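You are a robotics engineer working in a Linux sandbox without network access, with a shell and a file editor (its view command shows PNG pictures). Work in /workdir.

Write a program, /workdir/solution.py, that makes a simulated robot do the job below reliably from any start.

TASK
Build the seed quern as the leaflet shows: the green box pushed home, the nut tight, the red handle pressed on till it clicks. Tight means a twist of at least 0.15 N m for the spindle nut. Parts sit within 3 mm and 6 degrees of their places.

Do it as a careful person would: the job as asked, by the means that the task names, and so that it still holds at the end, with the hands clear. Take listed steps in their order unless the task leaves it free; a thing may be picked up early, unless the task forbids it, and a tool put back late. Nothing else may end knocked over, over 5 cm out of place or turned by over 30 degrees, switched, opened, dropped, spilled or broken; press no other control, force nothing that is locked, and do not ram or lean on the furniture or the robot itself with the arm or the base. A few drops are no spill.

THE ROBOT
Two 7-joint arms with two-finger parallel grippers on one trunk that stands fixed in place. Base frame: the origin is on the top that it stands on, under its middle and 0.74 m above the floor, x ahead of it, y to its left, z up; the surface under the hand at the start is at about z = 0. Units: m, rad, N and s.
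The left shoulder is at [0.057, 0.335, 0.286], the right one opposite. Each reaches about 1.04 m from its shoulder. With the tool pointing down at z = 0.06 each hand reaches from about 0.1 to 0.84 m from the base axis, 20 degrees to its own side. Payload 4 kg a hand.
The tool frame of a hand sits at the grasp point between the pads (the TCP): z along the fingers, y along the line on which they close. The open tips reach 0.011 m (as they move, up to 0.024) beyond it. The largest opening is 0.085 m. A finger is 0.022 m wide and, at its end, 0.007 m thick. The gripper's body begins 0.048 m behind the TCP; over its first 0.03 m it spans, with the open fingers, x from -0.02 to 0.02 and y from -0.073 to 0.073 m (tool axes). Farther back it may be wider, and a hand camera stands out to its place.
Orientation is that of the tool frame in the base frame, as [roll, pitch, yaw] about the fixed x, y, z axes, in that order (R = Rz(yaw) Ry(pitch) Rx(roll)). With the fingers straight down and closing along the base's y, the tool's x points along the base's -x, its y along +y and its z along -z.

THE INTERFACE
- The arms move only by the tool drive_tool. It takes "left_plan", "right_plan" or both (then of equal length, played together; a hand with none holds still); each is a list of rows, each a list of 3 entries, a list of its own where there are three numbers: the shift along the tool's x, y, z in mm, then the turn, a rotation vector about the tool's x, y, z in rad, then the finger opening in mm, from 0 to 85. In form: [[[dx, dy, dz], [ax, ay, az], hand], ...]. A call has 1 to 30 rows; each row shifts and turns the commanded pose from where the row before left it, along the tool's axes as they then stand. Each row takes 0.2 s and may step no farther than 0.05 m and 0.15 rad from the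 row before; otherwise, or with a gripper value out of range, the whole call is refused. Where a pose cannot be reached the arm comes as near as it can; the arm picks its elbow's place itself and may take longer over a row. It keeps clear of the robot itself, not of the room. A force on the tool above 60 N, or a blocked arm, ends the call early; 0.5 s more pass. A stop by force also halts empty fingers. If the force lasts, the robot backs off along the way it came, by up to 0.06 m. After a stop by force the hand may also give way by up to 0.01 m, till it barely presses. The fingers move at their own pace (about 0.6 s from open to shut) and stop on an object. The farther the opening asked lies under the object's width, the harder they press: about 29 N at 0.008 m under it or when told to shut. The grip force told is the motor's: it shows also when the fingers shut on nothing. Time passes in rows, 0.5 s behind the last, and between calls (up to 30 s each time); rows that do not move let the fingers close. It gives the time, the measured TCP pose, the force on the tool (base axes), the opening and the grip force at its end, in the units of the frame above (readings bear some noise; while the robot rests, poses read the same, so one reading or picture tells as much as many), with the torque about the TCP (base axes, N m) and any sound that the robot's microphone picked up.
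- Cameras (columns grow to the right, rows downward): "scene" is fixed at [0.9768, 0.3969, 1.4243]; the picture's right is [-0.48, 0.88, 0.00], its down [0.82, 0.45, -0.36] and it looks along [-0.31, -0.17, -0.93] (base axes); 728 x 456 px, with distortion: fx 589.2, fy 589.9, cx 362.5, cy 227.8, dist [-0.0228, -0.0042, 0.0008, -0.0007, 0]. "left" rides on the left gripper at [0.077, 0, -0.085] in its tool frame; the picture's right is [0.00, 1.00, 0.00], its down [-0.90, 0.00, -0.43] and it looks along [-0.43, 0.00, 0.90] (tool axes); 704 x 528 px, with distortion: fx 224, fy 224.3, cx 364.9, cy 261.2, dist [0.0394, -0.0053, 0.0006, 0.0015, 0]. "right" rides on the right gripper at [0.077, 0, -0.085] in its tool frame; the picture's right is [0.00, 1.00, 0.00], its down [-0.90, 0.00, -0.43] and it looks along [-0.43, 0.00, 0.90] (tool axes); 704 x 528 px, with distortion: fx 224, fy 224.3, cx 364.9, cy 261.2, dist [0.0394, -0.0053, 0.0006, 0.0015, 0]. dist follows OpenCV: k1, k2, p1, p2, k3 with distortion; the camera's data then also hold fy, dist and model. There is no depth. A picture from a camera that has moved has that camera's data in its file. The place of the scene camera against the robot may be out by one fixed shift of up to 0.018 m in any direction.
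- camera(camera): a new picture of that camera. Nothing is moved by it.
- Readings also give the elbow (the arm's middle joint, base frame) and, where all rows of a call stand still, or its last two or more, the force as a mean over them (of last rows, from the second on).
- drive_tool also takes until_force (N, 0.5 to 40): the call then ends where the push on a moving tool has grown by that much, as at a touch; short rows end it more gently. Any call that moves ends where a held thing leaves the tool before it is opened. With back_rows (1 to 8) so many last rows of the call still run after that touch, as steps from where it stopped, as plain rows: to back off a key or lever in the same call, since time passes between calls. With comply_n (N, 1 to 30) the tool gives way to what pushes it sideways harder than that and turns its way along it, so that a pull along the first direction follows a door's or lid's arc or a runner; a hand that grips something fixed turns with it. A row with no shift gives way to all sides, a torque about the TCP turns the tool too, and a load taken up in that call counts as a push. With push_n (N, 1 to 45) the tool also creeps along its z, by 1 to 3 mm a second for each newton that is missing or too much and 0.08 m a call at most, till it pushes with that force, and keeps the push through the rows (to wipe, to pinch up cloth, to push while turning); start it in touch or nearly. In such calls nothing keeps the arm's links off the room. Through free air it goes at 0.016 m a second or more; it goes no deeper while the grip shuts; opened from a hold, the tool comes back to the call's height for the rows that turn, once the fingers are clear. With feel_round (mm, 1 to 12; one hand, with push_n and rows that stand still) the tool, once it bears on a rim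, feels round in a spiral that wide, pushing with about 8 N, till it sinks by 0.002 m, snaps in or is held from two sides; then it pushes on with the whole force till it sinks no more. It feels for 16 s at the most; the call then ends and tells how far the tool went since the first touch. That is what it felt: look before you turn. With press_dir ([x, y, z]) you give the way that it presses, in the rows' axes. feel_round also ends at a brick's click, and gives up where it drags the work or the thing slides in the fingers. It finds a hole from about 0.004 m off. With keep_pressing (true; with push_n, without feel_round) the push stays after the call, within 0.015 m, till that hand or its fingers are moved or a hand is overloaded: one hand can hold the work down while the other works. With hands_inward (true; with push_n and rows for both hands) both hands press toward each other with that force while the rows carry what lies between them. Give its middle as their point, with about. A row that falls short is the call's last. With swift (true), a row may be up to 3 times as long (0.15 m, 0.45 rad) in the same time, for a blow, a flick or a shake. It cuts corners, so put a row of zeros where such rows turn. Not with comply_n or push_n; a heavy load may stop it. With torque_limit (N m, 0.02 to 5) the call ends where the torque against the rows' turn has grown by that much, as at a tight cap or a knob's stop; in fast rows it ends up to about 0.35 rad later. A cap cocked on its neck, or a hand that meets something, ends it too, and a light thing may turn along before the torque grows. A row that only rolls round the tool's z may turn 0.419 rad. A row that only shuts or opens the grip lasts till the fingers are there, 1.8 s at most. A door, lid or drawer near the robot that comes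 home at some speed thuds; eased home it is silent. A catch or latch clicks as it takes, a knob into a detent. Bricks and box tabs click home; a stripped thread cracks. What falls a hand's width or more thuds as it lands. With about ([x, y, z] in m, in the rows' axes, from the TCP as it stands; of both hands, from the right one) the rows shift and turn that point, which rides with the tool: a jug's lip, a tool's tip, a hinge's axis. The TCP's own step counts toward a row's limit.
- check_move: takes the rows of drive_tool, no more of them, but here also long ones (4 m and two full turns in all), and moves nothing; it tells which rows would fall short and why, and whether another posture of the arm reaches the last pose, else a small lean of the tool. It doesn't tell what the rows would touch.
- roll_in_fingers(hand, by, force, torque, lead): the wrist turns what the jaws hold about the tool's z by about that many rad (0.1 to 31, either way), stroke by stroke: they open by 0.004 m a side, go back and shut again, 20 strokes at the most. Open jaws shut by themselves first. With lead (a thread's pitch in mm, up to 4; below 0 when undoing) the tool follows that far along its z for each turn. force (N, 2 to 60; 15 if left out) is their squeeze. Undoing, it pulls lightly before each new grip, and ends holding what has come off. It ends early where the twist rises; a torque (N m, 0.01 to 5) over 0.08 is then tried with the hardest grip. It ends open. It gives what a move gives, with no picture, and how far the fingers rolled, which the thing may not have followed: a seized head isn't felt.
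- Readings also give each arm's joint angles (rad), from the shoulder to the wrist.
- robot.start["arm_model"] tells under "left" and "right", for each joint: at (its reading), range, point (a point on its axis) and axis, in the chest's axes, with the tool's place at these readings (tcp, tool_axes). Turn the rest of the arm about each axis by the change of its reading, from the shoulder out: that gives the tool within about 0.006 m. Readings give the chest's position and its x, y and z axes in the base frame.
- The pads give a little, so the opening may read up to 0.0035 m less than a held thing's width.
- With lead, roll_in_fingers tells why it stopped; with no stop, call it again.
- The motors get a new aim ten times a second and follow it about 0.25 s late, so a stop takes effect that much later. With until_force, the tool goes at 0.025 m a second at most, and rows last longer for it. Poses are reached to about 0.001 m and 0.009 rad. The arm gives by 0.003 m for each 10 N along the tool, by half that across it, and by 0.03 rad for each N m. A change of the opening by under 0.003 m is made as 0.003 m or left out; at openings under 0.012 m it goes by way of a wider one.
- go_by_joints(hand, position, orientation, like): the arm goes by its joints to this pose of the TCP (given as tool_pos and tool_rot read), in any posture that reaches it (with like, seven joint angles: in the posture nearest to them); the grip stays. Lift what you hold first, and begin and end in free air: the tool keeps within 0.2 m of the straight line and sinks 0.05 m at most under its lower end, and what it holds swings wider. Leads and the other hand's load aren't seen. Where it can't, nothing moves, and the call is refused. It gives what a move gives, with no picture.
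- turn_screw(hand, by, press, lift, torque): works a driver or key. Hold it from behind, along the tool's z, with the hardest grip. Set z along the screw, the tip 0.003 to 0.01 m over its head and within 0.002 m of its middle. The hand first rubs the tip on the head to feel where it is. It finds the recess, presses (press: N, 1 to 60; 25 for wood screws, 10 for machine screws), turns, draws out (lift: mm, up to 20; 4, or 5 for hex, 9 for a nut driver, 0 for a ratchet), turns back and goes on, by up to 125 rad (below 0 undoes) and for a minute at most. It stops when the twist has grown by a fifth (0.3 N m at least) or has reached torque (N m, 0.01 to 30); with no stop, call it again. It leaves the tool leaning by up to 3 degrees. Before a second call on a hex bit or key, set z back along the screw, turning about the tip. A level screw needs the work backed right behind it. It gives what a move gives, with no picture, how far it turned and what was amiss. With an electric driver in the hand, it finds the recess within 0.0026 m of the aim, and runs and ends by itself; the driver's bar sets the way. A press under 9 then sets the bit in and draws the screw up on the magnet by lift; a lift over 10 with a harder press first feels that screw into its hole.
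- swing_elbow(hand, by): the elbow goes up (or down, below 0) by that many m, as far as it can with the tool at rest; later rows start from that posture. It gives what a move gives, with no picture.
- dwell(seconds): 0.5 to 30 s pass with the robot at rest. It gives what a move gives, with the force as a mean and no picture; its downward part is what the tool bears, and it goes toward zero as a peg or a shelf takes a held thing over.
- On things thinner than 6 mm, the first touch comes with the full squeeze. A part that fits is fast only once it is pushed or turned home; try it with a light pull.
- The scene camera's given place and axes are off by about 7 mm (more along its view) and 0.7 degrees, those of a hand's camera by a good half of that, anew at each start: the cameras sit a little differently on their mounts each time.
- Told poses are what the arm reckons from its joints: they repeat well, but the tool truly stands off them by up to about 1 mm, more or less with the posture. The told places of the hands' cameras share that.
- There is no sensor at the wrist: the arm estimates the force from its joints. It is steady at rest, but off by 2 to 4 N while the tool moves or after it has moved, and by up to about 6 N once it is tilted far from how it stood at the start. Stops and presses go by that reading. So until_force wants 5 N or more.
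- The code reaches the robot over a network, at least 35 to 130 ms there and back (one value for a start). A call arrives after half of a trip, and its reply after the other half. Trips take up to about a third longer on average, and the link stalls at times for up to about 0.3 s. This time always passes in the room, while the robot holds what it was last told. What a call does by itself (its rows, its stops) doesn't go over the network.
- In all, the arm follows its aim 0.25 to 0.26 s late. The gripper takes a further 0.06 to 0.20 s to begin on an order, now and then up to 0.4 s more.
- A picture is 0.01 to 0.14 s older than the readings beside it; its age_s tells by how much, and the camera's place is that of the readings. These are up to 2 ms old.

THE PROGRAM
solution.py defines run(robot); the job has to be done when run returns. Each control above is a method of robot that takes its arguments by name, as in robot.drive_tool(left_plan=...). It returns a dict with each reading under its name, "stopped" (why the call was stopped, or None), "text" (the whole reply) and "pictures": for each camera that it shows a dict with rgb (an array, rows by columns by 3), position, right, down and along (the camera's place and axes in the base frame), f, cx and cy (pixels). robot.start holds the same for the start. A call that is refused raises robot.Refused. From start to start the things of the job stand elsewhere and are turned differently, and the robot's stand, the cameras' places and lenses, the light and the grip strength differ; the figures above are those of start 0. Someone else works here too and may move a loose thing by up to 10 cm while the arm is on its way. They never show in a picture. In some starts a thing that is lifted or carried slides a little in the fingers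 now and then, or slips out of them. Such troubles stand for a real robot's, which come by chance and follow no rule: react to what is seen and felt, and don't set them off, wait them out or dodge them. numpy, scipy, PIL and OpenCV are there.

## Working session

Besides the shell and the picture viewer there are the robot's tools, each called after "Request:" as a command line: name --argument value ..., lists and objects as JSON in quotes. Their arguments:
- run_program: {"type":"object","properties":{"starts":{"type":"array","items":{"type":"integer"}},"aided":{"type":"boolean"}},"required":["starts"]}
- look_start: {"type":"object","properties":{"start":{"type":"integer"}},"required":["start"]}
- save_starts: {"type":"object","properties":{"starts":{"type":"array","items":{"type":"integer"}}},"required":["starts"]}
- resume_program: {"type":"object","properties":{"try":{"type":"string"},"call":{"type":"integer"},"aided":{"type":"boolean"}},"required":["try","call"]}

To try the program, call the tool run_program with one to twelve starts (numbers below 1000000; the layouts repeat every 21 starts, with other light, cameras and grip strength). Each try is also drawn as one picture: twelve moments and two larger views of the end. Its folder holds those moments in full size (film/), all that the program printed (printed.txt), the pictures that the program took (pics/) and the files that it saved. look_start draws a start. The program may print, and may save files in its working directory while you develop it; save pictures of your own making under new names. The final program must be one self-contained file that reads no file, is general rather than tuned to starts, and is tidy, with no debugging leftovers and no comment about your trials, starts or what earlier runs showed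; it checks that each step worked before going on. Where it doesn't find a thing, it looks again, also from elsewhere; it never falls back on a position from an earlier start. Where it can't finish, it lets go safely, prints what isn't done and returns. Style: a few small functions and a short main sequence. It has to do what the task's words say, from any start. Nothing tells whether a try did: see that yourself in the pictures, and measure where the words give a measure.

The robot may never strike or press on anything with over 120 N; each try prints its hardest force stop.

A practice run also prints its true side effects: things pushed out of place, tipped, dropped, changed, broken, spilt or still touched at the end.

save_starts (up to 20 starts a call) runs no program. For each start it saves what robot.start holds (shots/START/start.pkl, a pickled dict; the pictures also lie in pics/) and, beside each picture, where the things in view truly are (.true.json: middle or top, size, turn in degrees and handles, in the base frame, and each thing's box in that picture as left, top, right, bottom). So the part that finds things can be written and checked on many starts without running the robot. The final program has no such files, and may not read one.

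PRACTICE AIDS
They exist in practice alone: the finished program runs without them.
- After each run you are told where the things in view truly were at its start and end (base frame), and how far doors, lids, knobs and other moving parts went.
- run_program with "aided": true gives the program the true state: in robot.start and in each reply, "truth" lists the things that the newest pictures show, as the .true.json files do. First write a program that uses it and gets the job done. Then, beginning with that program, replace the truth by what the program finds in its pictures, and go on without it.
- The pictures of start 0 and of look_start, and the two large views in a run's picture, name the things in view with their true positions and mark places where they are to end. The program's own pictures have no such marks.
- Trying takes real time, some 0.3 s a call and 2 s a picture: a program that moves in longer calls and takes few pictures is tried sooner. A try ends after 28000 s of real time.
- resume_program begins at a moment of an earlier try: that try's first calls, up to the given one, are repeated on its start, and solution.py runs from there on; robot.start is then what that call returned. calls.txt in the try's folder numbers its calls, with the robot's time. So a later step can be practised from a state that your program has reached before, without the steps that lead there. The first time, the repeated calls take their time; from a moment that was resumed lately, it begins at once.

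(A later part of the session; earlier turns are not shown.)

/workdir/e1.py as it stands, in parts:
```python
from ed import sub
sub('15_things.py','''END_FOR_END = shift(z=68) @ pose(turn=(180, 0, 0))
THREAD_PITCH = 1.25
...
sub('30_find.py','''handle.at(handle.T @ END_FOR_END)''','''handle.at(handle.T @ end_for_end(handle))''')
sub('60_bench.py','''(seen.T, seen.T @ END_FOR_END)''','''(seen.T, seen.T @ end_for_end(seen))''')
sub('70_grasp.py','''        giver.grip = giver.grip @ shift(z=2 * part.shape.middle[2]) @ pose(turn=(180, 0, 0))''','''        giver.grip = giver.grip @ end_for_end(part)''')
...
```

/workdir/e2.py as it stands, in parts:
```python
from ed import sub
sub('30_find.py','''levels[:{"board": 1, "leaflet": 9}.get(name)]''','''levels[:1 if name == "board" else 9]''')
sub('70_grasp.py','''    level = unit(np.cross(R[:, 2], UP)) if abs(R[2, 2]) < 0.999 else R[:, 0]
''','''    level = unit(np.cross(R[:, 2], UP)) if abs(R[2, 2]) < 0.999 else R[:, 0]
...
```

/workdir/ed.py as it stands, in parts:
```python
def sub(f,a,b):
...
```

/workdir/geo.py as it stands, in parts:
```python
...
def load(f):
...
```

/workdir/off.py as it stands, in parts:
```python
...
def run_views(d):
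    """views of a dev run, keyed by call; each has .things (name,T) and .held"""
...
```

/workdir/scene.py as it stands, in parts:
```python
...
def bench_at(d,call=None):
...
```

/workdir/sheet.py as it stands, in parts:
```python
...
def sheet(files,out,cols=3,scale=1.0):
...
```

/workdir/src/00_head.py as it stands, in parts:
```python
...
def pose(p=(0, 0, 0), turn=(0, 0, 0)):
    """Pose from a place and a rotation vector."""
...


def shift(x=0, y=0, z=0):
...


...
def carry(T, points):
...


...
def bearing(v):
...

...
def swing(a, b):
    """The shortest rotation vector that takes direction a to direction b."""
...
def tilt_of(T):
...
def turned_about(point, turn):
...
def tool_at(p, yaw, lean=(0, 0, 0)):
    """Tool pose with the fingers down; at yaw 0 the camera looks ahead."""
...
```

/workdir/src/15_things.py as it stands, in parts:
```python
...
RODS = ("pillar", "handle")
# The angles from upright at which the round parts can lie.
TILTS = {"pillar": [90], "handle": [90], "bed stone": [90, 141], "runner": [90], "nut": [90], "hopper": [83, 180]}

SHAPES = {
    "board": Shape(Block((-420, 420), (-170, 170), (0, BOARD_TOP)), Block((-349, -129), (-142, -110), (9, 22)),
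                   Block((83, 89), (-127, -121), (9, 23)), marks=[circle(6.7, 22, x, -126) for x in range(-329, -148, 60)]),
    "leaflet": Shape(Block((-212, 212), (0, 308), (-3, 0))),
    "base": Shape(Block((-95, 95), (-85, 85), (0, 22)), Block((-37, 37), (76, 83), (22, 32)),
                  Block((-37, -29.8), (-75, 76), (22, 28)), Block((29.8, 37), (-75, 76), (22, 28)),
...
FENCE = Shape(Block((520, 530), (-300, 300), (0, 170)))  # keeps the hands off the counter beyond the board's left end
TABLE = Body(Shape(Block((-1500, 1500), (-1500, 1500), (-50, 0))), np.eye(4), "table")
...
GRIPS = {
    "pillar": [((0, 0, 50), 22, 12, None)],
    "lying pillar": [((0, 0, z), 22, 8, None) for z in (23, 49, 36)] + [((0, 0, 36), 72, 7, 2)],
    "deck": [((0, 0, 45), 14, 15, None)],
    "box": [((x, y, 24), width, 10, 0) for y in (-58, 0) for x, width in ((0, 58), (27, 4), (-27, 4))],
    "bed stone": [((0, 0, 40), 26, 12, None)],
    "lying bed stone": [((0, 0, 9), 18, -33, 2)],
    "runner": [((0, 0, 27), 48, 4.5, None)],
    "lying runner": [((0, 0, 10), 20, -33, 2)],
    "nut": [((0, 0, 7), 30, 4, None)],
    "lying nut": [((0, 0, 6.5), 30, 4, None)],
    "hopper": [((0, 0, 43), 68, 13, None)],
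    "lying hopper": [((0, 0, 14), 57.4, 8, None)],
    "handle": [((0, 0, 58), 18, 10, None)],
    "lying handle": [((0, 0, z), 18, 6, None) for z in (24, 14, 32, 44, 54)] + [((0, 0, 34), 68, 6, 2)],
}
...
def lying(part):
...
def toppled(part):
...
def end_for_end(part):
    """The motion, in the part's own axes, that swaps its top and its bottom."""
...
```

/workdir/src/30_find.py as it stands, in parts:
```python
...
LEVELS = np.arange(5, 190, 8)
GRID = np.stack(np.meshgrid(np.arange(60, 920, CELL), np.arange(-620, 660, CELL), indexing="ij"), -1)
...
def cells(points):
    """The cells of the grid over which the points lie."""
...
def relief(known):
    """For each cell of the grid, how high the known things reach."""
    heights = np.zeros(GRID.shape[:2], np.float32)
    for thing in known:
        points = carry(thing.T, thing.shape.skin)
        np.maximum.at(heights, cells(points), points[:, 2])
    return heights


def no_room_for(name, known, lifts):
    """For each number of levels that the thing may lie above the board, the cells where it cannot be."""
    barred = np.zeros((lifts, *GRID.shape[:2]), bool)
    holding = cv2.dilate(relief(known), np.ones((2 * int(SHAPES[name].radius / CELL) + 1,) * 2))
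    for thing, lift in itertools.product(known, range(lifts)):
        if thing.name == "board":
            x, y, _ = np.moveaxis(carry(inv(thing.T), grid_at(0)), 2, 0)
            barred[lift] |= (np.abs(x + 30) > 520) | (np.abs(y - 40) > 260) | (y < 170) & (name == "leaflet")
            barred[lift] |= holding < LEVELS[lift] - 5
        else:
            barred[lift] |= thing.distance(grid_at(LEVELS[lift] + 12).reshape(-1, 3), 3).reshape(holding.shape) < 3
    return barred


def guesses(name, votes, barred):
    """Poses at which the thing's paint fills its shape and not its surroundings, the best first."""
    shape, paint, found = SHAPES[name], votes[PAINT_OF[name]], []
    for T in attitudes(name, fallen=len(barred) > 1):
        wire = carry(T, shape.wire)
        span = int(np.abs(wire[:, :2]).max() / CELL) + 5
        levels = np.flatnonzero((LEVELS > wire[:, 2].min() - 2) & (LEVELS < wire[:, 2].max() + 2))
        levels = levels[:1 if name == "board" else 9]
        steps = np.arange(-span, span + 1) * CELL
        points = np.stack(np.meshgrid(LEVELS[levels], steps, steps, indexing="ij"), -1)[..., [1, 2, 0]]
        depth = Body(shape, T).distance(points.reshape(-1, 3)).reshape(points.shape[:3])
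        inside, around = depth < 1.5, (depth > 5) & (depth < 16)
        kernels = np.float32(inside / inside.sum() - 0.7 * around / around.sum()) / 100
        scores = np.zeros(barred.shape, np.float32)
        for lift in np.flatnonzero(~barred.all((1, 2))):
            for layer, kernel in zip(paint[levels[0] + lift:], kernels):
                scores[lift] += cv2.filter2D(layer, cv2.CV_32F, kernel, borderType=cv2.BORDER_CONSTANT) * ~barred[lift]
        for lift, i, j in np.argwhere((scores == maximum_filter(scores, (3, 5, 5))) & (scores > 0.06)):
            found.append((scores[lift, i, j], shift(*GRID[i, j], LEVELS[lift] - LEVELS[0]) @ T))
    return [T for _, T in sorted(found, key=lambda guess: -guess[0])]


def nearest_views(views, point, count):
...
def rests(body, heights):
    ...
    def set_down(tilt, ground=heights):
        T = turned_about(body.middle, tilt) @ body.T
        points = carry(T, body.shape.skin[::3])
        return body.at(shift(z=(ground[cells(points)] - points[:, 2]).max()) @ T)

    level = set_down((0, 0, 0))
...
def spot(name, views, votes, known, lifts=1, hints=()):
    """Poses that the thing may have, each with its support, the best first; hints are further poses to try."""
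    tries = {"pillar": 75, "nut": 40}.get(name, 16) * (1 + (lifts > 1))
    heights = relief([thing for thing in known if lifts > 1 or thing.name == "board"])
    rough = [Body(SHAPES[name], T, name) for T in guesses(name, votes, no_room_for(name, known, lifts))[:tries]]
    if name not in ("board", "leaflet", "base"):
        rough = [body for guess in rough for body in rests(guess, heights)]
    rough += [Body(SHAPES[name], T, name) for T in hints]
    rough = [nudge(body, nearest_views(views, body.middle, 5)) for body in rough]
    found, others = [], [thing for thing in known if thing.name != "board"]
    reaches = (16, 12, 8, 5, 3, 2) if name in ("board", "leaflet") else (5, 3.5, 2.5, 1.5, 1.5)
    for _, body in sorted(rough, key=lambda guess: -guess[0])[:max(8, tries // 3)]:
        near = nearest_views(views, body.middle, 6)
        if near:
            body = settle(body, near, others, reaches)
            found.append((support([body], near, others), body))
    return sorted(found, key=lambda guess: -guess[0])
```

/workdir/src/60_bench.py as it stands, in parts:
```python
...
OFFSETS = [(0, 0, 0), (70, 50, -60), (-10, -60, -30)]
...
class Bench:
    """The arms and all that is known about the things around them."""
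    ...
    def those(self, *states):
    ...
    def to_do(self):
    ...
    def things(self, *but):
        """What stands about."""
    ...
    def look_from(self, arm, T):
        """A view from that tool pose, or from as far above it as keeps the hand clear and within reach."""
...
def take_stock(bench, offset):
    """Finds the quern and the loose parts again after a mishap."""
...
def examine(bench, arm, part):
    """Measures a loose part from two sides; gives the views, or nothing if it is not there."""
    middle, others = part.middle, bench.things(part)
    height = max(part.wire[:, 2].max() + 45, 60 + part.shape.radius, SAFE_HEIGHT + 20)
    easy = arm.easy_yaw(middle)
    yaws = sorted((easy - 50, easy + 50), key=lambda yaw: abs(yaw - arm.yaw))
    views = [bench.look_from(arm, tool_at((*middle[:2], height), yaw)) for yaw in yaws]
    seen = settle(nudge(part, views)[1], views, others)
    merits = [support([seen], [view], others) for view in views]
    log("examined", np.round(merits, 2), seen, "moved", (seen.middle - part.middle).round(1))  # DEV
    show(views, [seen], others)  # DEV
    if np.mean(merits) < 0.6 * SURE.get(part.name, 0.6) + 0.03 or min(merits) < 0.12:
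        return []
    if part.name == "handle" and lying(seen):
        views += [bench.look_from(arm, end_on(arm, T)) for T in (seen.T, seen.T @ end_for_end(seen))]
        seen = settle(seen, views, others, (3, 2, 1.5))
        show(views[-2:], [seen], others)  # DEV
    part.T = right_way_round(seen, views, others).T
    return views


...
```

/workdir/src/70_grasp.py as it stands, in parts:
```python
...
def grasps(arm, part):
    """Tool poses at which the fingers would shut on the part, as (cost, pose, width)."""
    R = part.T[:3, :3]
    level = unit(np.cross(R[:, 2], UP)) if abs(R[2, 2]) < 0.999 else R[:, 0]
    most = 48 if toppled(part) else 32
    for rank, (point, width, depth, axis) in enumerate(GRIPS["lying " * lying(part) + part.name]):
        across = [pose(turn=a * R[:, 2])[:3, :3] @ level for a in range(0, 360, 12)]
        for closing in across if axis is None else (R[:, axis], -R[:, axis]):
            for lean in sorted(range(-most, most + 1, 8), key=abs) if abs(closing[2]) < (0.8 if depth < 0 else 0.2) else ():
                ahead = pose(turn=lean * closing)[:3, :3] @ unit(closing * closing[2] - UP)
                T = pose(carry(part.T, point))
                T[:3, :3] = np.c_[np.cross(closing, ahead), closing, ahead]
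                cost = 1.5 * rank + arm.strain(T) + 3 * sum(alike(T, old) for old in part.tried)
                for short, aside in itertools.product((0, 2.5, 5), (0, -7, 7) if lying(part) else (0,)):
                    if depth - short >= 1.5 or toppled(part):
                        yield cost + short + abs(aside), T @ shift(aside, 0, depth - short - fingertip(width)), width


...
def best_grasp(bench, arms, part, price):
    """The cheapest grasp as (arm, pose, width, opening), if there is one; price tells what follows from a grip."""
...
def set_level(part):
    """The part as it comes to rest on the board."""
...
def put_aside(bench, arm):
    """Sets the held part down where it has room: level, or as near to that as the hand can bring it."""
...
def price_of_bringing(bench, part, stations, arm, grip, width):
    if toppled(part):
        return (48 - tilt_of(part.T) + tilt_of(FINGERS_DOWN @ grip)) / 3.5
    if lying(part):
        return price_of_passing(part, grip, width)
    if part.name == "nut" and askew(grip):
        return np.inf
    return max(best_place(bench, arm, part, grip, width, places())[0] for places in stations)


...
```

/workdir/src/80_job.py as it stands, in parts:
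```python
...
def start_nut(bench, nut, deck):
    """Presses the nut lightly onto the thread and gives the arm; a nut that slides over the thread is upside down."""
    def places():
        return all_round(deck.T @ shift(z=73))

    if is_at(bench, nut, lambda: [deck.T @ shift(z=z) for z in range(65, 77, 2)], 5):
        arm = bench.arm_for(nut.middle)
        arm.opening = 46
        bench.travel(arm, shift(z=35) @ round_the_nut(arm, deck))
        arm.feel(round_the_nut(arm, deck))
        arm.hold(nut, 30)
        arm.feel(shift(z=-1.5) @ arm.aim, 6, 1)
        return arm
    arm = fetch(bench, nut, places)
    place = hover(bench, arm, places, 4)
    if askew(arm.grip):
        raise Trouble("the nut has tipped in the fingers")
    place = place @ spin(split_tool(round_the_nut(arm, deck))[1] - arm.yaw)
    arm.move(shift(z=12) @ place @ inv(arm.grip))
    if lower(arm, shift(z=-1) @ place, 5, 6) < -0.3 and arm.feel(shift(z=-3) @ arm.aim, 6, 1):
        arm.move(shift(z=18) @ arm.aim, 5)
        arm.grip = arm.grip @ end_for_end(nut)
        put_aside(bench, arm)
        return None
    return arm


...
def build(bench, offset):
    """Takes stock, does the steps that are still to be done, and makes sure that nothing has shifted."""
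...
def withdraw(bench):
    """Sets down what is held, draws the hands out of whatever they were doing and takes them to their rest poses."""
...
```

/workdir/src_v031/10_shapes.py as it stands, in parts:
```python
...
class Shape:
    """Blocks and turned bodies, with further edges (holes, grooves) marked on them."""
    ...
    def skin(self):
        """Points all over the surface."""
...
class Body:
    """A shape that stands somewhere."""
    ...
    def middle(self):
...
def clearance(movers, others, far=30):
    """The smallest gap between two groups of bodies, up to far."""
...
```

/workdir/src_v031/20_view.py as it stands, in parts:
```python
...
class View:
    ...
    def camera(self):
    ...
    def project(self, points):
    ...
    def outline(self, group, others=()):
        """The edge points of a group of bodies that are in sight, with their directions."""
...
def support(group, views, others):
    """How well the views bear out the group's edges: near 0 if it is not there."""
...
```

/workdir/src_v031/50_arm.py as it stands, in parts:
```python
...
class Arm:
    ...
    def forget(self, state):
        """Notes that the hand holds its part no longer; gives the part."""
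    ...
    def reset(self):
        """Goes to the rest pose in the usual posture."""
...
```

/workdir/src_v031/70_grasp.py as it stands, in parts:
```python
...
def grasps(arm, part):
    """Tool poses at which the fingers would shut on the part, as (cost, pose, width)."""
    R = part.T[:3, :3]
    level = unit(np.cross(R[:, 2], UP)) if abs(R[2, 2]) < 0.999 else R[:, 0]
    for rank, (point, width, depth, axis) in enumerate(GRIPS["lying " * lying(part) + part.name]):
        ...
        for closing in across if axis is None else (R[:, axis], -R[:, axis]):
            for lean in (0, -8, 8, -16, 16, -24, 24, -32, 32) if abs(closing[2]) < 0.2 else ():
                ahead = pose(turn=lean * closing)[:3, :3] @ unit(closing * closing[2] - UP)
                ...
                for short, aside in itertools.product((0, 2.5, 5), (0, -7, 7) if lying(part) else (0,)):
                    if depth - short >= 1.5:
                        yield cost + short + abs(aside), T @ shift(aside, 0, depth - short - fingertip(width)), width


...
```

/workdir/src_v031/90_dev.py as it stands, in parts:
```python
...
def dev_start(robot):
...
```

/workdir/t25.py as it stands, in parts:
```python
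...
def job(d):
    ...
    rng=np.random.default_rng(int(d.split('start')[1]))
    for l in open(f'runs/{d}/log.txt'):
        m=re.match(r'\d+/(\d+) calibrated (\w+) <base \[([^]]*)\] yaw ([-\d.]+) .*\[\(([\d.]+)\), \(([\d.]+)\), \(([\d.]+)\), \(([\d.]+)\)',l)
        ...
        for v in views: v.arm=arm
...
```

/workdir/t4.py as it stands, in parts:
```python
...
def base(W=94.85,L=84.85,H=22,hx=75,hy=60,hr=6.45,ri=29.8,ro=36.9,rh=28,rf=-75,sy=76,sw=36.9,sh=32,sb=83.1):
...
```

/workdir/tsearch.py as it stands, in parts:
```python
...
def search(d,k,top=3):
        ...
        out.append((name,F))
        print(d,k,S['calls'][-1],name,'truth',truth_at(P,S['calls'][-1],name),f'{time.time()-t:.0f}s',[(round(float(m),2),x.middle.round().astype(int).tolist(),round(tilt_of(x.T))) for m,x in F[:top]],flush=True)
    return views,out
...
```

View /workdir/v/a.png

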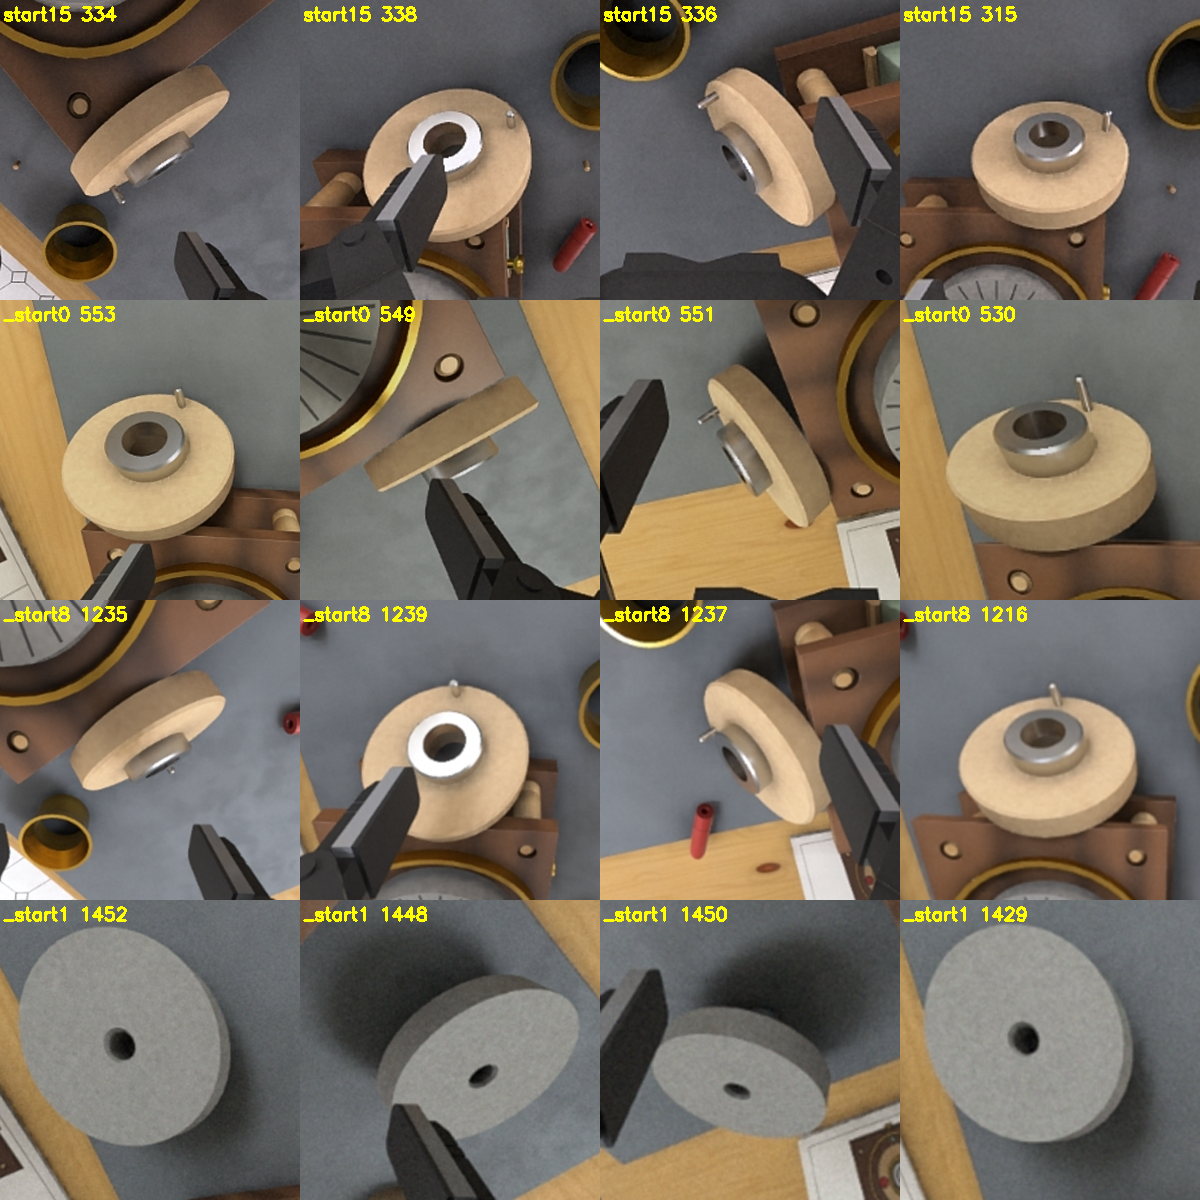

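```bash
cd /workdir
cat > e3.py <<'E'
from ed import sub
sub('15_things.py','''# The angles from upright at which the round parts can lie.
TILTS = {"pillar": [90], "handle": [90], "bed stone": [90, 141], "runner": [90], "nut": [90], "hopper": [83, 180]}
''','''# The angles from upright at which the round parts can lie or lean.
TILTS = {"pillar": [90], "handle": [90], "nut": [90], "hopper": [83, 180], "bed stone": [45, 58, 72], "runner": [45, 58, 72]}
''')
sub('15_things.py','''    "lying bed stone": [((0, 0, 9), 18, -33, 2)],
''','')
sub('15_things.py','''    "lying runner": [((0, 0, 10), 20, -33, 2)],
''','')
sub('15_things.py','''    "lying nut": [((0, 0, 6.5), 30, 4, None)],
''','')
sub('70_grasp.py','''    most = 48 if toppled(part) else 32
''','''    most = 56 if toppled(part) else 32
''')
sub('70_grasp.py','''enumerate(GRIPS["lying " * lying(part) + part.name])''','''enumerate(GRIPS.get("lying " * lying(part) + part.name, GRIPS[part.name]))''')
sub('70_grasp.py',''' < (0.8 if depth < 0 else 0.2) else ():''',''' < 0.2 else ():''')
sub('70_grasp.py','''depth - short >= 1.5 or toppled(part):''','''depth - short >= 1.5:''')
sub('70_grasp.py','''(48 - tilt_of(part.T) + tilt_of(FINGERS_DOWN @ grip)) / 3.5''','''(56 - tilt_of(part.T) + tilt_of(FINGERS_DOWN @ grip)) / 4''')
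sub('30_find.py','''    """For each cell of the grid, how high the known things reach."""
    heights = np.zeros(GRID.shape[:2], np.float32)
    for thing in known:
''','''    """For each cell of the grid, how high the known things reach that something can lie on."""
    heights = np.zeros(GRID.shape[:2], np.float32)
    for thing in (thing for thing in known if thing.name not in ("leaflet", "fence")):
''')
sub('30_find.py','''def no_room_for(''','''def air_under(body, heights):
    points = carry(body.T, body.shape.skin[::3])
    return (points[:, 2] - heights[cells(points)]).min()


def no_room_for(''')
sub('30_find.py','''        T = turned_about(body.middle, tilt) @ body.T
        points = carry(T, body.shape.skin[::3])
        return body.at(shift(z=(ground[cells(points)] - points[:, 2]).max()) @ T)
''','''        T = turned_about(body.middle, tilt) @ body.T
        return body.at(shift(z=-air_under(body.at(T), ground)) @ T)
''')
sub('30_find.py','''        for lift in np.flatnonzero(~barred.all((1, 2))):''','''        for lift in np.flatnonzero(~barred.all((1, 2)))[:1 if 0.1 < T[2, 2] < 0.9 and shape.radius > 50 else None]:''')
sub('30_find.py','''            found.append((support([body], near, others), body))''','''            found += [(support([body], near, others), body)] * bool(lifts == 1 or air_under(body, heights) < 6)''')
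E
python3 e3.py; time python3 tsearch.py 030_start8 031_start15 031_start0 031_start11
```

```text
031_start15 2 295 runner truth [([526, 165, 66], 60)] 18s [(0.69, [526, 165, 66], 60), (0.69, [526, 165, 66], 60), (0.69, [526, 165, 66], 60)]
031_start0 7 512 runner truth [([442, 259, 64], 53)] 18s [(0.71, [442, 257, 63], 53), (0.71, [442, 257, 65], 52), (0.7, [442, 257, 63], 53)]
030_start8 16 1196 runner truth [([460, 190, 65], 56)] 20s [(0.72, [459, 189, 65], 56), (0.72, [459, 189, 65], 56), (0.72, [459, 189, 65], 56)]
031_start15 3 338 runner truth [([526, 165, 66], 60)] 17s [(0.7, [526, 165, 66], 61), (0.7, [526, 165, 66], 61), (0.69, [526, 165, 66], 61)]
031_start0 8 553 runner truth [([442, 259, 64], 53)] 16s [(0.72, [442, 257, 64], 53), (0.72, [442, 257, 64], 53), (0.69, [442, 257, 64], 53)]
030_start8 17 1239 runner truth [([460, 190, 65], 56)] 15s [(0.75, [459, 190, 65], 56), (0.75, [459, 190, 65], 56), (0.75, [459, 190, 65], 56)]
031_start15 4 379 runner truth [([526, 165, 66], 60)] 16s [(0.73, [526, 165, 66], 60), (0.73, [526, 165, 66], 60), (0.73, [526, 165, 66], 60)]
031_start0 9 594 runner truth [([442, 259, 64], 53)] 16s [(0.7, [443, 257, 63], 52), (0.7, [442, 258, 63], 53), (0.7, [442, 258, 63], 53)]
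030_start8 18 1282 runner truth [([460, 190, 65], 56)] 15s [(0.74, [459, 189, 65], 56), (0.74, [459, 189, 65], 56), (0.74, [459, 189, 65], 56)]
031_start11 2 306 nut truth [([601, -135, 24], 90)] 6s [(0.48, [219, 115, 14], 6), (0.47, [225, 112, 21], 89), (0.45, [603, -137, 23], 96)]
031_start11 3 350 nut truth [([601, -135, 24], 90)] 6s [(0.53, [602, -135, 24], 88), (0.53, [602, -135, 24], 88), (0.52, [602, -135, 24], 89)]
031_start11 4 392 nut truth [([601, -135, 24], 90)] 6s [(0.49, [602, -134, 24], 87), (0.48, [602, -134, 24], 86), (0.48, [243, -217, 15], 89)]
real	1m27.020s
user	2m29.953s
sys	0m0.862s
```

```bash
cd /workdir && python3 - <<'E'
from ed import sub
sub('30_find.py','''            barred[lift] |= holding < LEVELS[lift] - 5
        else:''','''            barred[lift] |= holding < LEVELS[lift] - 5
        elif thing.name == "leaflet":
            barred[lift][cells(carry(thing.T, thing.shape.skin))] = True
        else:''')
E
grep -n "STEP handle" -A60 runs/031_start20/log.txt | cut -c1-150 | grep -v "held\|quern 0\|pin " | tail -42; python3 hist.py 031_start20 handle 3;  python3 hist.py 031_start10 handle 3; python3 hist.py 031_start10 hopper 5;grep TROUBLE runs/031_start10/log.txt | cut -c1-100
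```

```text
249-1189/512 ODD {'heard': 'thud'}
250-1189/512 TROUBLE DROP handle at [-93.0, 6.0, 178.0]
252-1250/541 bore [0.0,0.0]
253-1250/541 spotted 0.48 <handle [479.1, -67.2, 17.2] yaw -146.1 tilt 88.5>
254-1264/545 examined [0.1,0.47] <handle [479.8, -66.6, 17.5] yaw -155.1 tilt 84.7> moved [0.9,0.4,2.6]
255-1264/545 bore [-0.02,0.0]
256-1264/545 spotted 0.21 <handle [481.9, -89.3, 26.9] yaw -1.5 tilt 97.5>
257-1270/549 examined [0.23,-0.03] <handle [481.1, -86.7, 27.8] yaw 0.2 tilt 98.3> moved [-0.8,1.2,0.5]
258-1270/549 bore [0.0,0.0]
259-1270/549 spotted 0.18 <handle [416.0, -87.3, 17.0] yaw -176.2 tilt 92.7>
260-1277/553 examined [0.27,0.18] <handle [414.8, -86.4, 16.4] yaw -173.6 tilt 91.1> moved [-1.2,-0.0,0.3]
261-1335/579 bore [0.0,-0.26]
262-1335/579 spotted 0.49 <handle [416.1, -90.0, 17.1] yaw 18.6 tilt 85.1>
263-1352/583 examined [0.14,0.43] <handle [417.1, -89.9, 19.2] yaw 20.4 tilt 87.6> moved [0.8,1.0,0.7]
264-1363/587 bore [0.39,0.0]
265:1363/587 STEP handle
266-1363/587 grasp NONE <handle [415.8, -89.6, 16.9] yaw 23.1 tilt 89.4>
267-1400/591 examined [0.41,0.04] <handle [416.1, -90.5, 18.9] yaw -160.5 tilt 91.2> moved [0.2,-0.6,1.0]
268-1400/591 TROUBLE the handle is not where it was
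270-1460/620 bore [0.0,0.0]
271-1460/620 spotted 0.46 <handle [477.9, -67.4, 17.5] yaw -166.6 tilt 89.8>
272-1473/624 examined [0.15,0.46] <handle [479.5, -67.5, 20.3] yaw -161.1 tilt 89.1> moved [1.7,-0.1,3.3]
273-1482/628 bore [0.0,0.38]
274:1482/628 STEP handle
275-1482/628 grasp NONE <handle [416.1, -91.3, 21.8] yaw -158.1 tilt 92.8>
276-1519/632 examined [0.11,0.44] <handle [416.3, -90.2, 19.9] yaw -158.7 tilt 92.7> moved [0.3,0.8,-1.9]
277-1519/632 TROUBLE the handle is not where it was
279-1582/662 bore [0.0,0.0]
280-1582/662 spotted 0.48 <handle [416.3, -90.1, 17.7] yaw 23.4 tilt 89.7>
281-1596/666 examined [0.08,0.43] <handle [416.4, -90.4, 19.4] yaw -159.4 tilt 92.3> moved [0.1,-0.2,0.1]
282-1596/666 bore [0.0,0.0]
283-1596/666 spotted 0.4 <handle [414.3, -88.8, 14.0] yaw -159.4 tilt 99.9>
284-1601/670 examined [0.42,-0.02] <handle [415.1, -90.2, 17.2] yaw -158.7 tilt 100.3> moved [0.7,-1.1,3.0]
285-1659/696 bore [0.0,0.0]
286-1659/696 spotted 0.5 <handle [416.0, -90.3, 18.1] yaw -158.2 tilt 92.1>
287-1674/700 examined [0.05,0.43] <handle [416.2, -90.5, 19.8] yaw -158.8 tilt 94.0> moved [0.2,-0.3,0.5]
288-1727/725 bore [0.0,0.0]
289-1727/725 spotted 0.51 <handle [416.0, -89.6, 17.1] yaw 125.0 tilt 90.0>
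290-1741/729 examined [0.02,0.43] <handle [415.8, -90.0, 17.6] yaw -171.6 tilt 90.7> moved [-0.2,-0.5,0.2]
291:1741/729 STEP handle
292-1741/729 TROUBLE the handle is not to be found
293-1749/734 END real 2826 cpu 349 
1 [([601, -144, 18], -179, 90)]
489 [([601, -144, 38], -179, 90)]
491 [([480, -156, 47], -161, 90)]
493 [([480, -156, 27], -161, 90)]
494 [([481, -156, 18], -159, 90)]
510 [([481, -156, 38], -160, 90)]
512 [([448, -78, 18], -70, 90)]
1 [([676, 107, 18], -59, 90)]
399 [([746, 116, -76], -95, 25)]
400 [([724, 336, -731], 54, 90)]
1 [([681, 195, 31], 140, 0)]
353 [([681, 195, 51], 140, 0)]
355 [([670, 170, 31], 137, 0)]
397 [([671, 171, 52], 137, 0)]
399 [([625, 141, 31], 129, 0)]
552 [([625, 141, 52], 129, 0)]
554 [([454, 20, 212], 98, 0)]
556 [([491, -19, 212], 98, 0)]
557 [([492, -19, 190], 98, 0)]
559 [([492, -19, 184], 98, 0)]
560 [([491, -19, 153], 98, 0)]
466/230 TROUBLE DROP nut at [47.0, -129.0, 107.0]
572/276 TROUBLE DROP nut at [40.0, -126.0, 107.0]
878/355 TROUBLE DROP hopper at [182.0, -140.0, 58.0]
971/399 TROUBLE DROP hopper at [149.0, -114.0, 98.0]
1332/563 TROUBLE the handle is not to be found
```

```bash
cd /workdir && grep -h "grasp NONE\|cannot be grasped\|no grasp" runs/030_start{3,9}/log.txt | head -6 | cut -c1-120; python3 - <<'E'
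from off import *
ims=[]
for d,p,cs in (('031_start20',(448,-78,18),None),('030_start3',None,None),('030_start9',None,None)):
    V=run_views(d)
    if p is None:
        l=[l for l in open(f'runs/{d}/log.txt') if 'examined' in l and 'pillar' in l][-1];print(l);c=int(l.split()[0].split('/')[1])
        import re;o=eval(re.search(r'<pillar (\[.*?\])',l)[1]);p=min((t for t in V[c].things if t.name=='pillar'),key=lambda t:norm(t.T[:3,3]-o)).middle
        cs=[k for k in V.calls if k<=c][-14:]
    else: cs=V.calls[-20:]
    for v in nearest_views([V[c] for c in cs],np.array(p,float),4):
        u=v.project(np.array([p],float))[0].round().astype(int);r=int(100*224/norm(v.eye-p))
        im=cv2.imread(v.file)[max(u[1]-r,0):u[1]+r,max(u[0]-r,0):u[0]+r];im=cv2.resize(im,(300,300),interpolation=cv2.INTER_CUBIC);cv2.putText(im,f'{d[-7:]} {v.call}',(3,20),0,.6,(0,255,255),2);ims.append(im)
sheet(ims,'v/a.png',4,1)
E
```

```text
796/348 grasp NONE <pillar [589.3, -399.1, 20.5] yaw -27.1 tilt 90.9>
807/352 grasp NONE <pillar [588.5, -400.3, 20.2] yaw -21.2 tilt 90.1>
807/352 grasp NONE <pillar [588.5, -400.3, 20.2] yaw -21.2 tilt 90.1>
820/356 grasp NONE <pillar [588.4, -400.2, 20.3] yaw -18.3 tilt 89.6>
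849/372 grasp NONE <pillar [589.7, -399.1, 21.0] yaw -23.5 tilt 90.4>
859/376 grasp NONE <pillar [588.4, -400.3, 20.5] yaw -22.1 tilt 90.2>
1491/612 examined [0.53,0.54] <pillar [588.2, -399.9, 20.1] yaw -19.9 tilt 89.9> moved [0.1,0.1,0.4]

1910/738 examined [0.35,0.45] <pillar [297.6, -206.7, 10.9] yaw -136.4 tilt 90.3> moved [0.2,-0.0,0.3]
```

View /workdir/v/a.png

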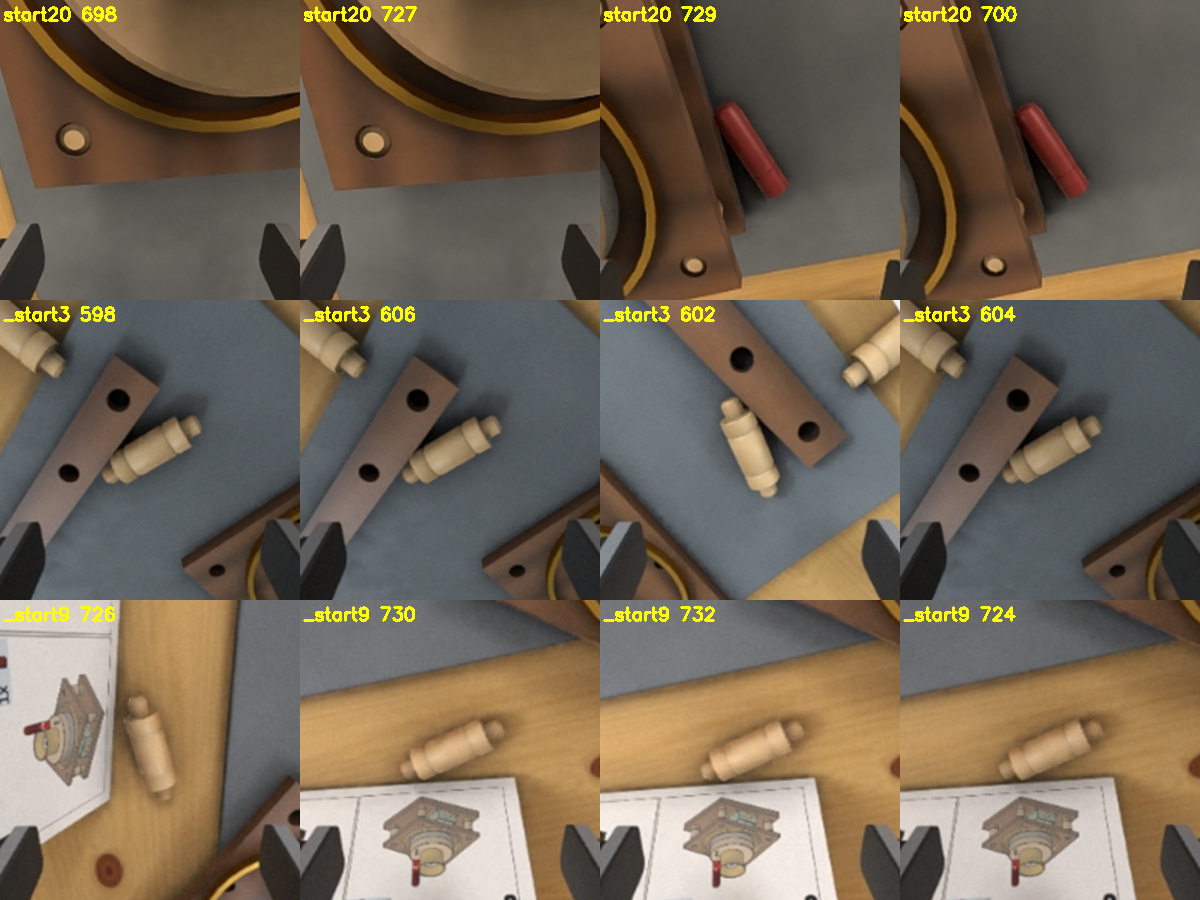

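```bash
cd /workdir && cat > t26.py <<'E'
from scene import *
import off
cases=[('031_start20',591,'handle'),('030_start3',612,'pillar'),('030_start9',738,'pillar')]
def run(tag):
    for d,c,name in cases:
        b=bench_at(d,c)
        for part in [p for p in b.parts if p.name==name and p.T is not None and lying(p)]:
            t=time.time();print(tag,d,end=' ');best_grasp(b,b.arms,part,lambda *g:0);print('   ',round(time.time()-t,1),'s')
run('now')
GRIPS["lying pillar"]=[((0, 0, z), 22, 8, None) for z in (23, 49, 36, 13, 59)] + [((0, 0, 36), 72, 7, 2)]
GRIPS["lying handle"]=[((0, 0, z), 18, 6, None) for z in (24, 14, 32, 44, 54, 3, 62)] + [((0, 0, 34), 68, 6, 2)]
run('ends')
off.toppled=lying
run('lean')
E
python3 t26.py | cut -c1-170
```

```text
now 031_start20 0/0 grasp NONE <handle [415.8, -89.6, 16.9] yaw 23.1 tilt 89.4>
    46.0 s
now 030_start3 0/0 grasp NONE <pillar [588.3, -400.1, 19.9] yaw -22.3 tilt 90.3>
    9.7 s
now 030_start3 0/0 grasp right <tool [695.0, -376.0, 30.0] yaw 177 lean 0> width 22 opening 46 cost 2.3
    0.0 s
now 030_start9 0/0 grasp NONE <pillar [297.5, -206.6, 10.6] yaw -132.0 tilt 90.4>
    18.5 s
ends 031_start20 0/0 grasp NONE <handle [415.8, -89.6, 16.9] yaw 23.1 tilt 89.4>
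    61.8 s
ends 030_start3 0/0 grasp right <tool [590.0, -396.0, 39.0] yaw -111 lean 24> width 22 opening 30 cost 23.7
    11.5 s
ends 030_start3 0/0 grasp right <tool [695.0, -376.0, 30.0] yaw 177 lean 0> width 22 opening 46 cost 2.3
    0.1 s
ends 030_start9 0/0 grasp right <tool [297.0, -205.0, 28.0] yaw -75 lean 32> width 22 opening 30 cost 23.8
    22.0 s
lean 031_start20 0/0 grasp NONE <handle [415.8, -89.6, 16.9] yaw 23.1 tilt 89.4>
    75.4 s
lean 030_start3 0/0 grasp right <tool [590.0, -396.0, 39.0] yaw -111 lean 24> width 22 opening 30 cost 23.7
    13.5 s
lean 030_start3 0/0 grasp right <tool [695.0, -376.0, 30.0] yaw 177 lean 0> width 22 opening 46 cost 2.3
    0.1 s
lean 030_start9 0/0 grasp right <tool [297.0, -205.0, 28.0] yaw -75 lean 32> width 22 opening 30 cost 23.8
    26.1 s
```

```bash
cd /workdir && cat > e4.py <<'E'
from ed import sub
sub('15_things.py','''for z in (23, 49, 36)]''','''for z in (23, 49, 36, 13, 59)]''')
sub('15_things.py','''for z in (24, 14, 32, 44, 54)]''','''for z in (24, 14, 32, 44, 54, 4)]''')
sub('60_bench.py','''    yaws = sorted((easy - 50, easy + 50), key=lambda yaw: abs(yaw - arm.yaw))
    views = [bench.look_from(arm, tool_at((*middle[:2], height), yaw)) for yaw in yaws]
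''','''    in_sight = {}
    for yaw in sorted((easy - 50, easy + 50), key=lambda yaw: abs(yaw - arm.yaw)) + [easy + 120, easy, easy - 120]:
        if sum(share > 0.5 for share in in_sight.values()) < 2:
            view = bench.look_from(arm, tool_at((*middle[:2], height), yaw))
            in_sight[view] = len(view.outline([part], others)) / (len(view.outline([part])) + 1)
    views = sorted(in_sight, key=in_sight.get)[-2:]
''')
sub('60_bench.py','''"""Measures a loose part from two sides; gives the views, or nothing if it is not there."""''','''"""Measures a loose part from two sides where it is in sight; gives the views, or nothing if it is not there."""''')
E
python3 e4.py
cat > mkresume.py <<'E'
# python3 mkresume.py run search_index until_part : test solution that goes on from a recorded search (prints the call to resume at)
import pickle, sys, os, numpy as np
d,k,until=sys.argv[1],int(sys.argv[2]),sys.argv[3]
os.system('python3 build.py')
P=pickle.load(open(f'/workdir/runs/{d}/views.pkl','rb'));S=P['searches'][k]
M=[[x['mount'] for x in P['views'] if x['side']==s][-1].tolist() for s in('left','right')]
resets=[int(l.split()[0]) for l in open(f'/workdir/runs/{d}/calls.txt') if 'go_by_joints' in l]
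print('resume at',max(c for c in resets if c<min(S['calls'])),'lost',[n for n,T in S['lost']])
open('/workdir/solution.py','a').write(f'''
THINGS={[(k,T.tolist(),"loose") for k,T in S['things']]+[(k,T.tolist(),"lost") for k,T in S['lost']]!r}
def _run(robot):
    pic=robot.camera(camera="left")["pictures"]["left"]
    robot.start["pictures"]={{"left":pic,"right":pic}}
    robot=dev_start(robot); b=bench=Bench(robot); DEV["bench"]=bench
    for arm,M in zip(bench.arms,{M!r}): arm.mount=np.array(M)
    for k,T,state in THINGS:
        T=np.array(T)
        if k=='rack': b.board=Body(SHAPES['board'],T,'board');b.fixed.append(Body(Shape(*SHAPES['board'].pieces[1:]),T,k))
        elif k=='fence': b.fixed.append(Body(FENCE,T,k))
        elif k=='leaflet': b.fixed.append(Body(SHAPES[k],T,k))
        else:
            p=[p for p in b.parts if p.name==k and p.T is None][0];p.T=T;p.state=state
    for p in b.those('loose'):
        if p is b.base or (np.abs(carry(inv(b.base.T),p.middle)[:2])<(80,65)).all() and p.T[2,2]>.99 : p.state='built'
    b.ground=[TABLE,Body(Shape(SHAPES['board'].pieces[0]),b.board.T)]
    for attempt in range(4):
        try:
            for arm in bench.arms: arm.reset()
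            take_stock(bench, OFFSETS[attempt % 3])
            while {until!r} in bench.to_do(): log("STEP", bench.to_do()[0]); STEPS[bench.to_do()[0]](bench)
            break
        except (Trouble, robot.Refused) as trouble:
            log("TROUBLE", trouble); withdraw(bench)
    withdraw(bench)
    print(bench.to_do())
''')
E
cat > t27.py <<'E'
from tsearch import *
import off
class Stop(Exception): pass
def plan(b,part):
    for k in range(4):
        t=time.time();price=functools.partial(price_of_bringing,b,part,[lambda:[]])
        g=best_grasp(b,b.arms,part,price)
        if not g: return
        arm,T,arm.width,_=g;arm.held=part;arm.grip=inv(T)@part.T;part.state='held';print('   phi',round(tilt_of(FINGERS_DOWN@arm.grip)),f'{time.time()-t:.0f}s');t=time.time()
        b.look_from=lambda a,T:log('  tool',Body(None,T,'tool'))
        def low(a,place,r): a.held.T=place
        off.lower=low;off.leave=lambda a:a.forget('loose')
        put_aside(b,arm);log('   rests',part,f'{time.time()-t:.0f}s')
        if not toppled(part): return
for d,k in (('031_start15',2),('031_start0',7),('031_start16',2),('031_start13',2),('031_start11',3)):
    views,out=search(d,k,1);name,F=out[0];b=bench_at(d,views[-1].call);part=[p for p in b.parts if p.name==name][0];part.T=F[0][1].T;part.state='loose'
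    plan(b,part)
    if name in('nut','hopper') and d!='031_start13':
        part.T=set_level(part).T@end_for_end(part);print('upside down');plan(b,part)
E
python3 t27.py 2>&1 | cut -c1-150
```

```text
031_start15 2 295 runner truth [([526, 165, 66], 60)] 8s [(0.69, [526, 165, 66], 60)]
0/0 grasp left <tool [526.0, 187.0, 80.0] yaw 102 lean 57> width 48 opening 72 cost 14.3
   phi 4 1s
0/0 park runner <runner [473.9, -166.4, 9.0] yaw 109.4 tilt 0.0>
0/0   tool <tool [474.0, -167.0, 83.0] yaw 120 lean 4>
0/0    rests <runner [473.9, -166.4, 9.0] yaw 109.4 tilt 0.0> 0s
031_start0 7 512 runner truth [([442, 259, 64], 53)] 9s [(0.71, [442, 257, 63], 53)]
0/0 grasp left <tool [442.0, 278.0, 80.0] yaw 102 lean 49> width 48 opening 72 cost 14.2
   phi 5 1s
0/0 park runner <runner [484.5, -86.6, 9.0] yaw 111.0 tilt 0.0>
0/0   tool <tool [486.0, -88.0, 83.0] yaw 140 lean 5>
0/0    rests <runner [484.5, -86.6, 9.0] yaw 111.0 tilt 0.0> 0s
031_start16 2 348 hopper truth [([369, 65, 40], 83)] 15s [(0.56, [369, 65, 39], 83)]
0/0 grasp left <tool [363.0, 70.0, 49.0] yaw 142 lean 0> width 57.4 opening 81.4 cost 15.7
   phi 83 0s
0/0 park hopper <hopper [478.3, 152.9, 18.8] yaw -61.7 tilt 20.0>
0/0   tool <tool [476.0, 158.0, 67.0] yaw 120 lean 63>
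0/0    rests <hopper [477.5, 154.4, 9.0] yaw -61.6 tilt 0.0> 2s
upside down
0/0 grasp left <tool [473.0, 162.0, 47.0] yaw 124 lean 48> width 57.4 opening 81.4 cost 13.8
   phi 132 1s
0/0 park hopper <hopper [502.8, 138.9, 43.0] yaw -110.0 tilt 90.0>
0/0   tool <tool [497.0, 141.0, 82.0] yaw 160 lean 42>
0/0    rests <hopper [502.8, 138.9, 43.0] yaw -110.0 tilt 90.0> 2s
0/0 grasp left <tool [485.0, 145.0, 54.0] yaw 160 lean 24> width 57.4 opening 81.4 cost 14.7
   phi 66 0s
0/0 park hopper <hopper [489.6, 146.4, 18.8] yaw -173.6 tilt 20.0>
0/0   tool <tool [493.0, 146.0, 70.0] yaw 180 lean 46>
0/0    rests <hopper [491.3, 146.4, 9.0] yaw -174.0 tilt 0.0> 2s
031_start13 2 354 hopper truth [([622, -70, 40], 83)] 16s [(0.5, [621, -71, 39], 82)]
0/0 grasp right <tool [616.0, -71.0, 49.0] yaw 178 lean 16> width 57.4 opening 81.4 cost 15.9
   phi 66 0s
0/0 park hopper <hopper [499.9, 163.9, 9.0] yaw -19.1 tilt 0.0>
0/0   tool <tool [490.0, 168.0, 58.0] yaw 160 lean 66>
0/0    rests <hopper [499.9, 163.9, 9.0] yaw -19.1 tilt 0.0> 1s
031_start11 3 350 nut truth [([601, -135, 24], 90)] 7s [(0.53, [602, -135, 24], 88)]
0/0 grasp NONE <nut [601.7, -141.6, 23.8] yaw 84.3 tilt 88.2>
upside down
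0/0 grasp NONE <nut [602.9, -128.2, 24.0] yaw -5.1 tilt 90.0>
```

```bash
cd /workdir && cat > t28.py <<'E'
from scene import *
b=bench_at('031_start11',350);print(b.base.T[:3,3],bearing(b.base.T[:,0]))
part=[p for p in b.parts if p.name=='nut'][0];part.T=pose((601.7,-141.6,23.8))@pose(turn=swing(UP,np.array([0.1,1,0])));part.state='loose'
print(carry(inv(b.base.T),part.middle),[(t.name,round(clearance([part],[t]),1)) for t in b.things(part)])
V=run_views('031_start11');v=nearest_views([V[c] for c in V.calls if 330<c<=350],part.middle,2)
sheet([cv2.imread(x.file) for x in v],'v/a.png',2,.7)
E
python3 t28.py
```

```text
[490.38354902  32.47655321   8.80015087] 89.47754965648107
[-166.58256719 -113.50499117   14.99803123] [('leaflet', 30), ('rack', np.float64(0.2)), ('fence', 30), ('base', 30), ('pillar', 30), ('pillar', 30), ('pillar', 30), ('pillar', 30), ('deck', 30), ('box', 30), ('bed stone', 30), ('runner', 30), ('hopper', 30), ('handle', 30)]
```

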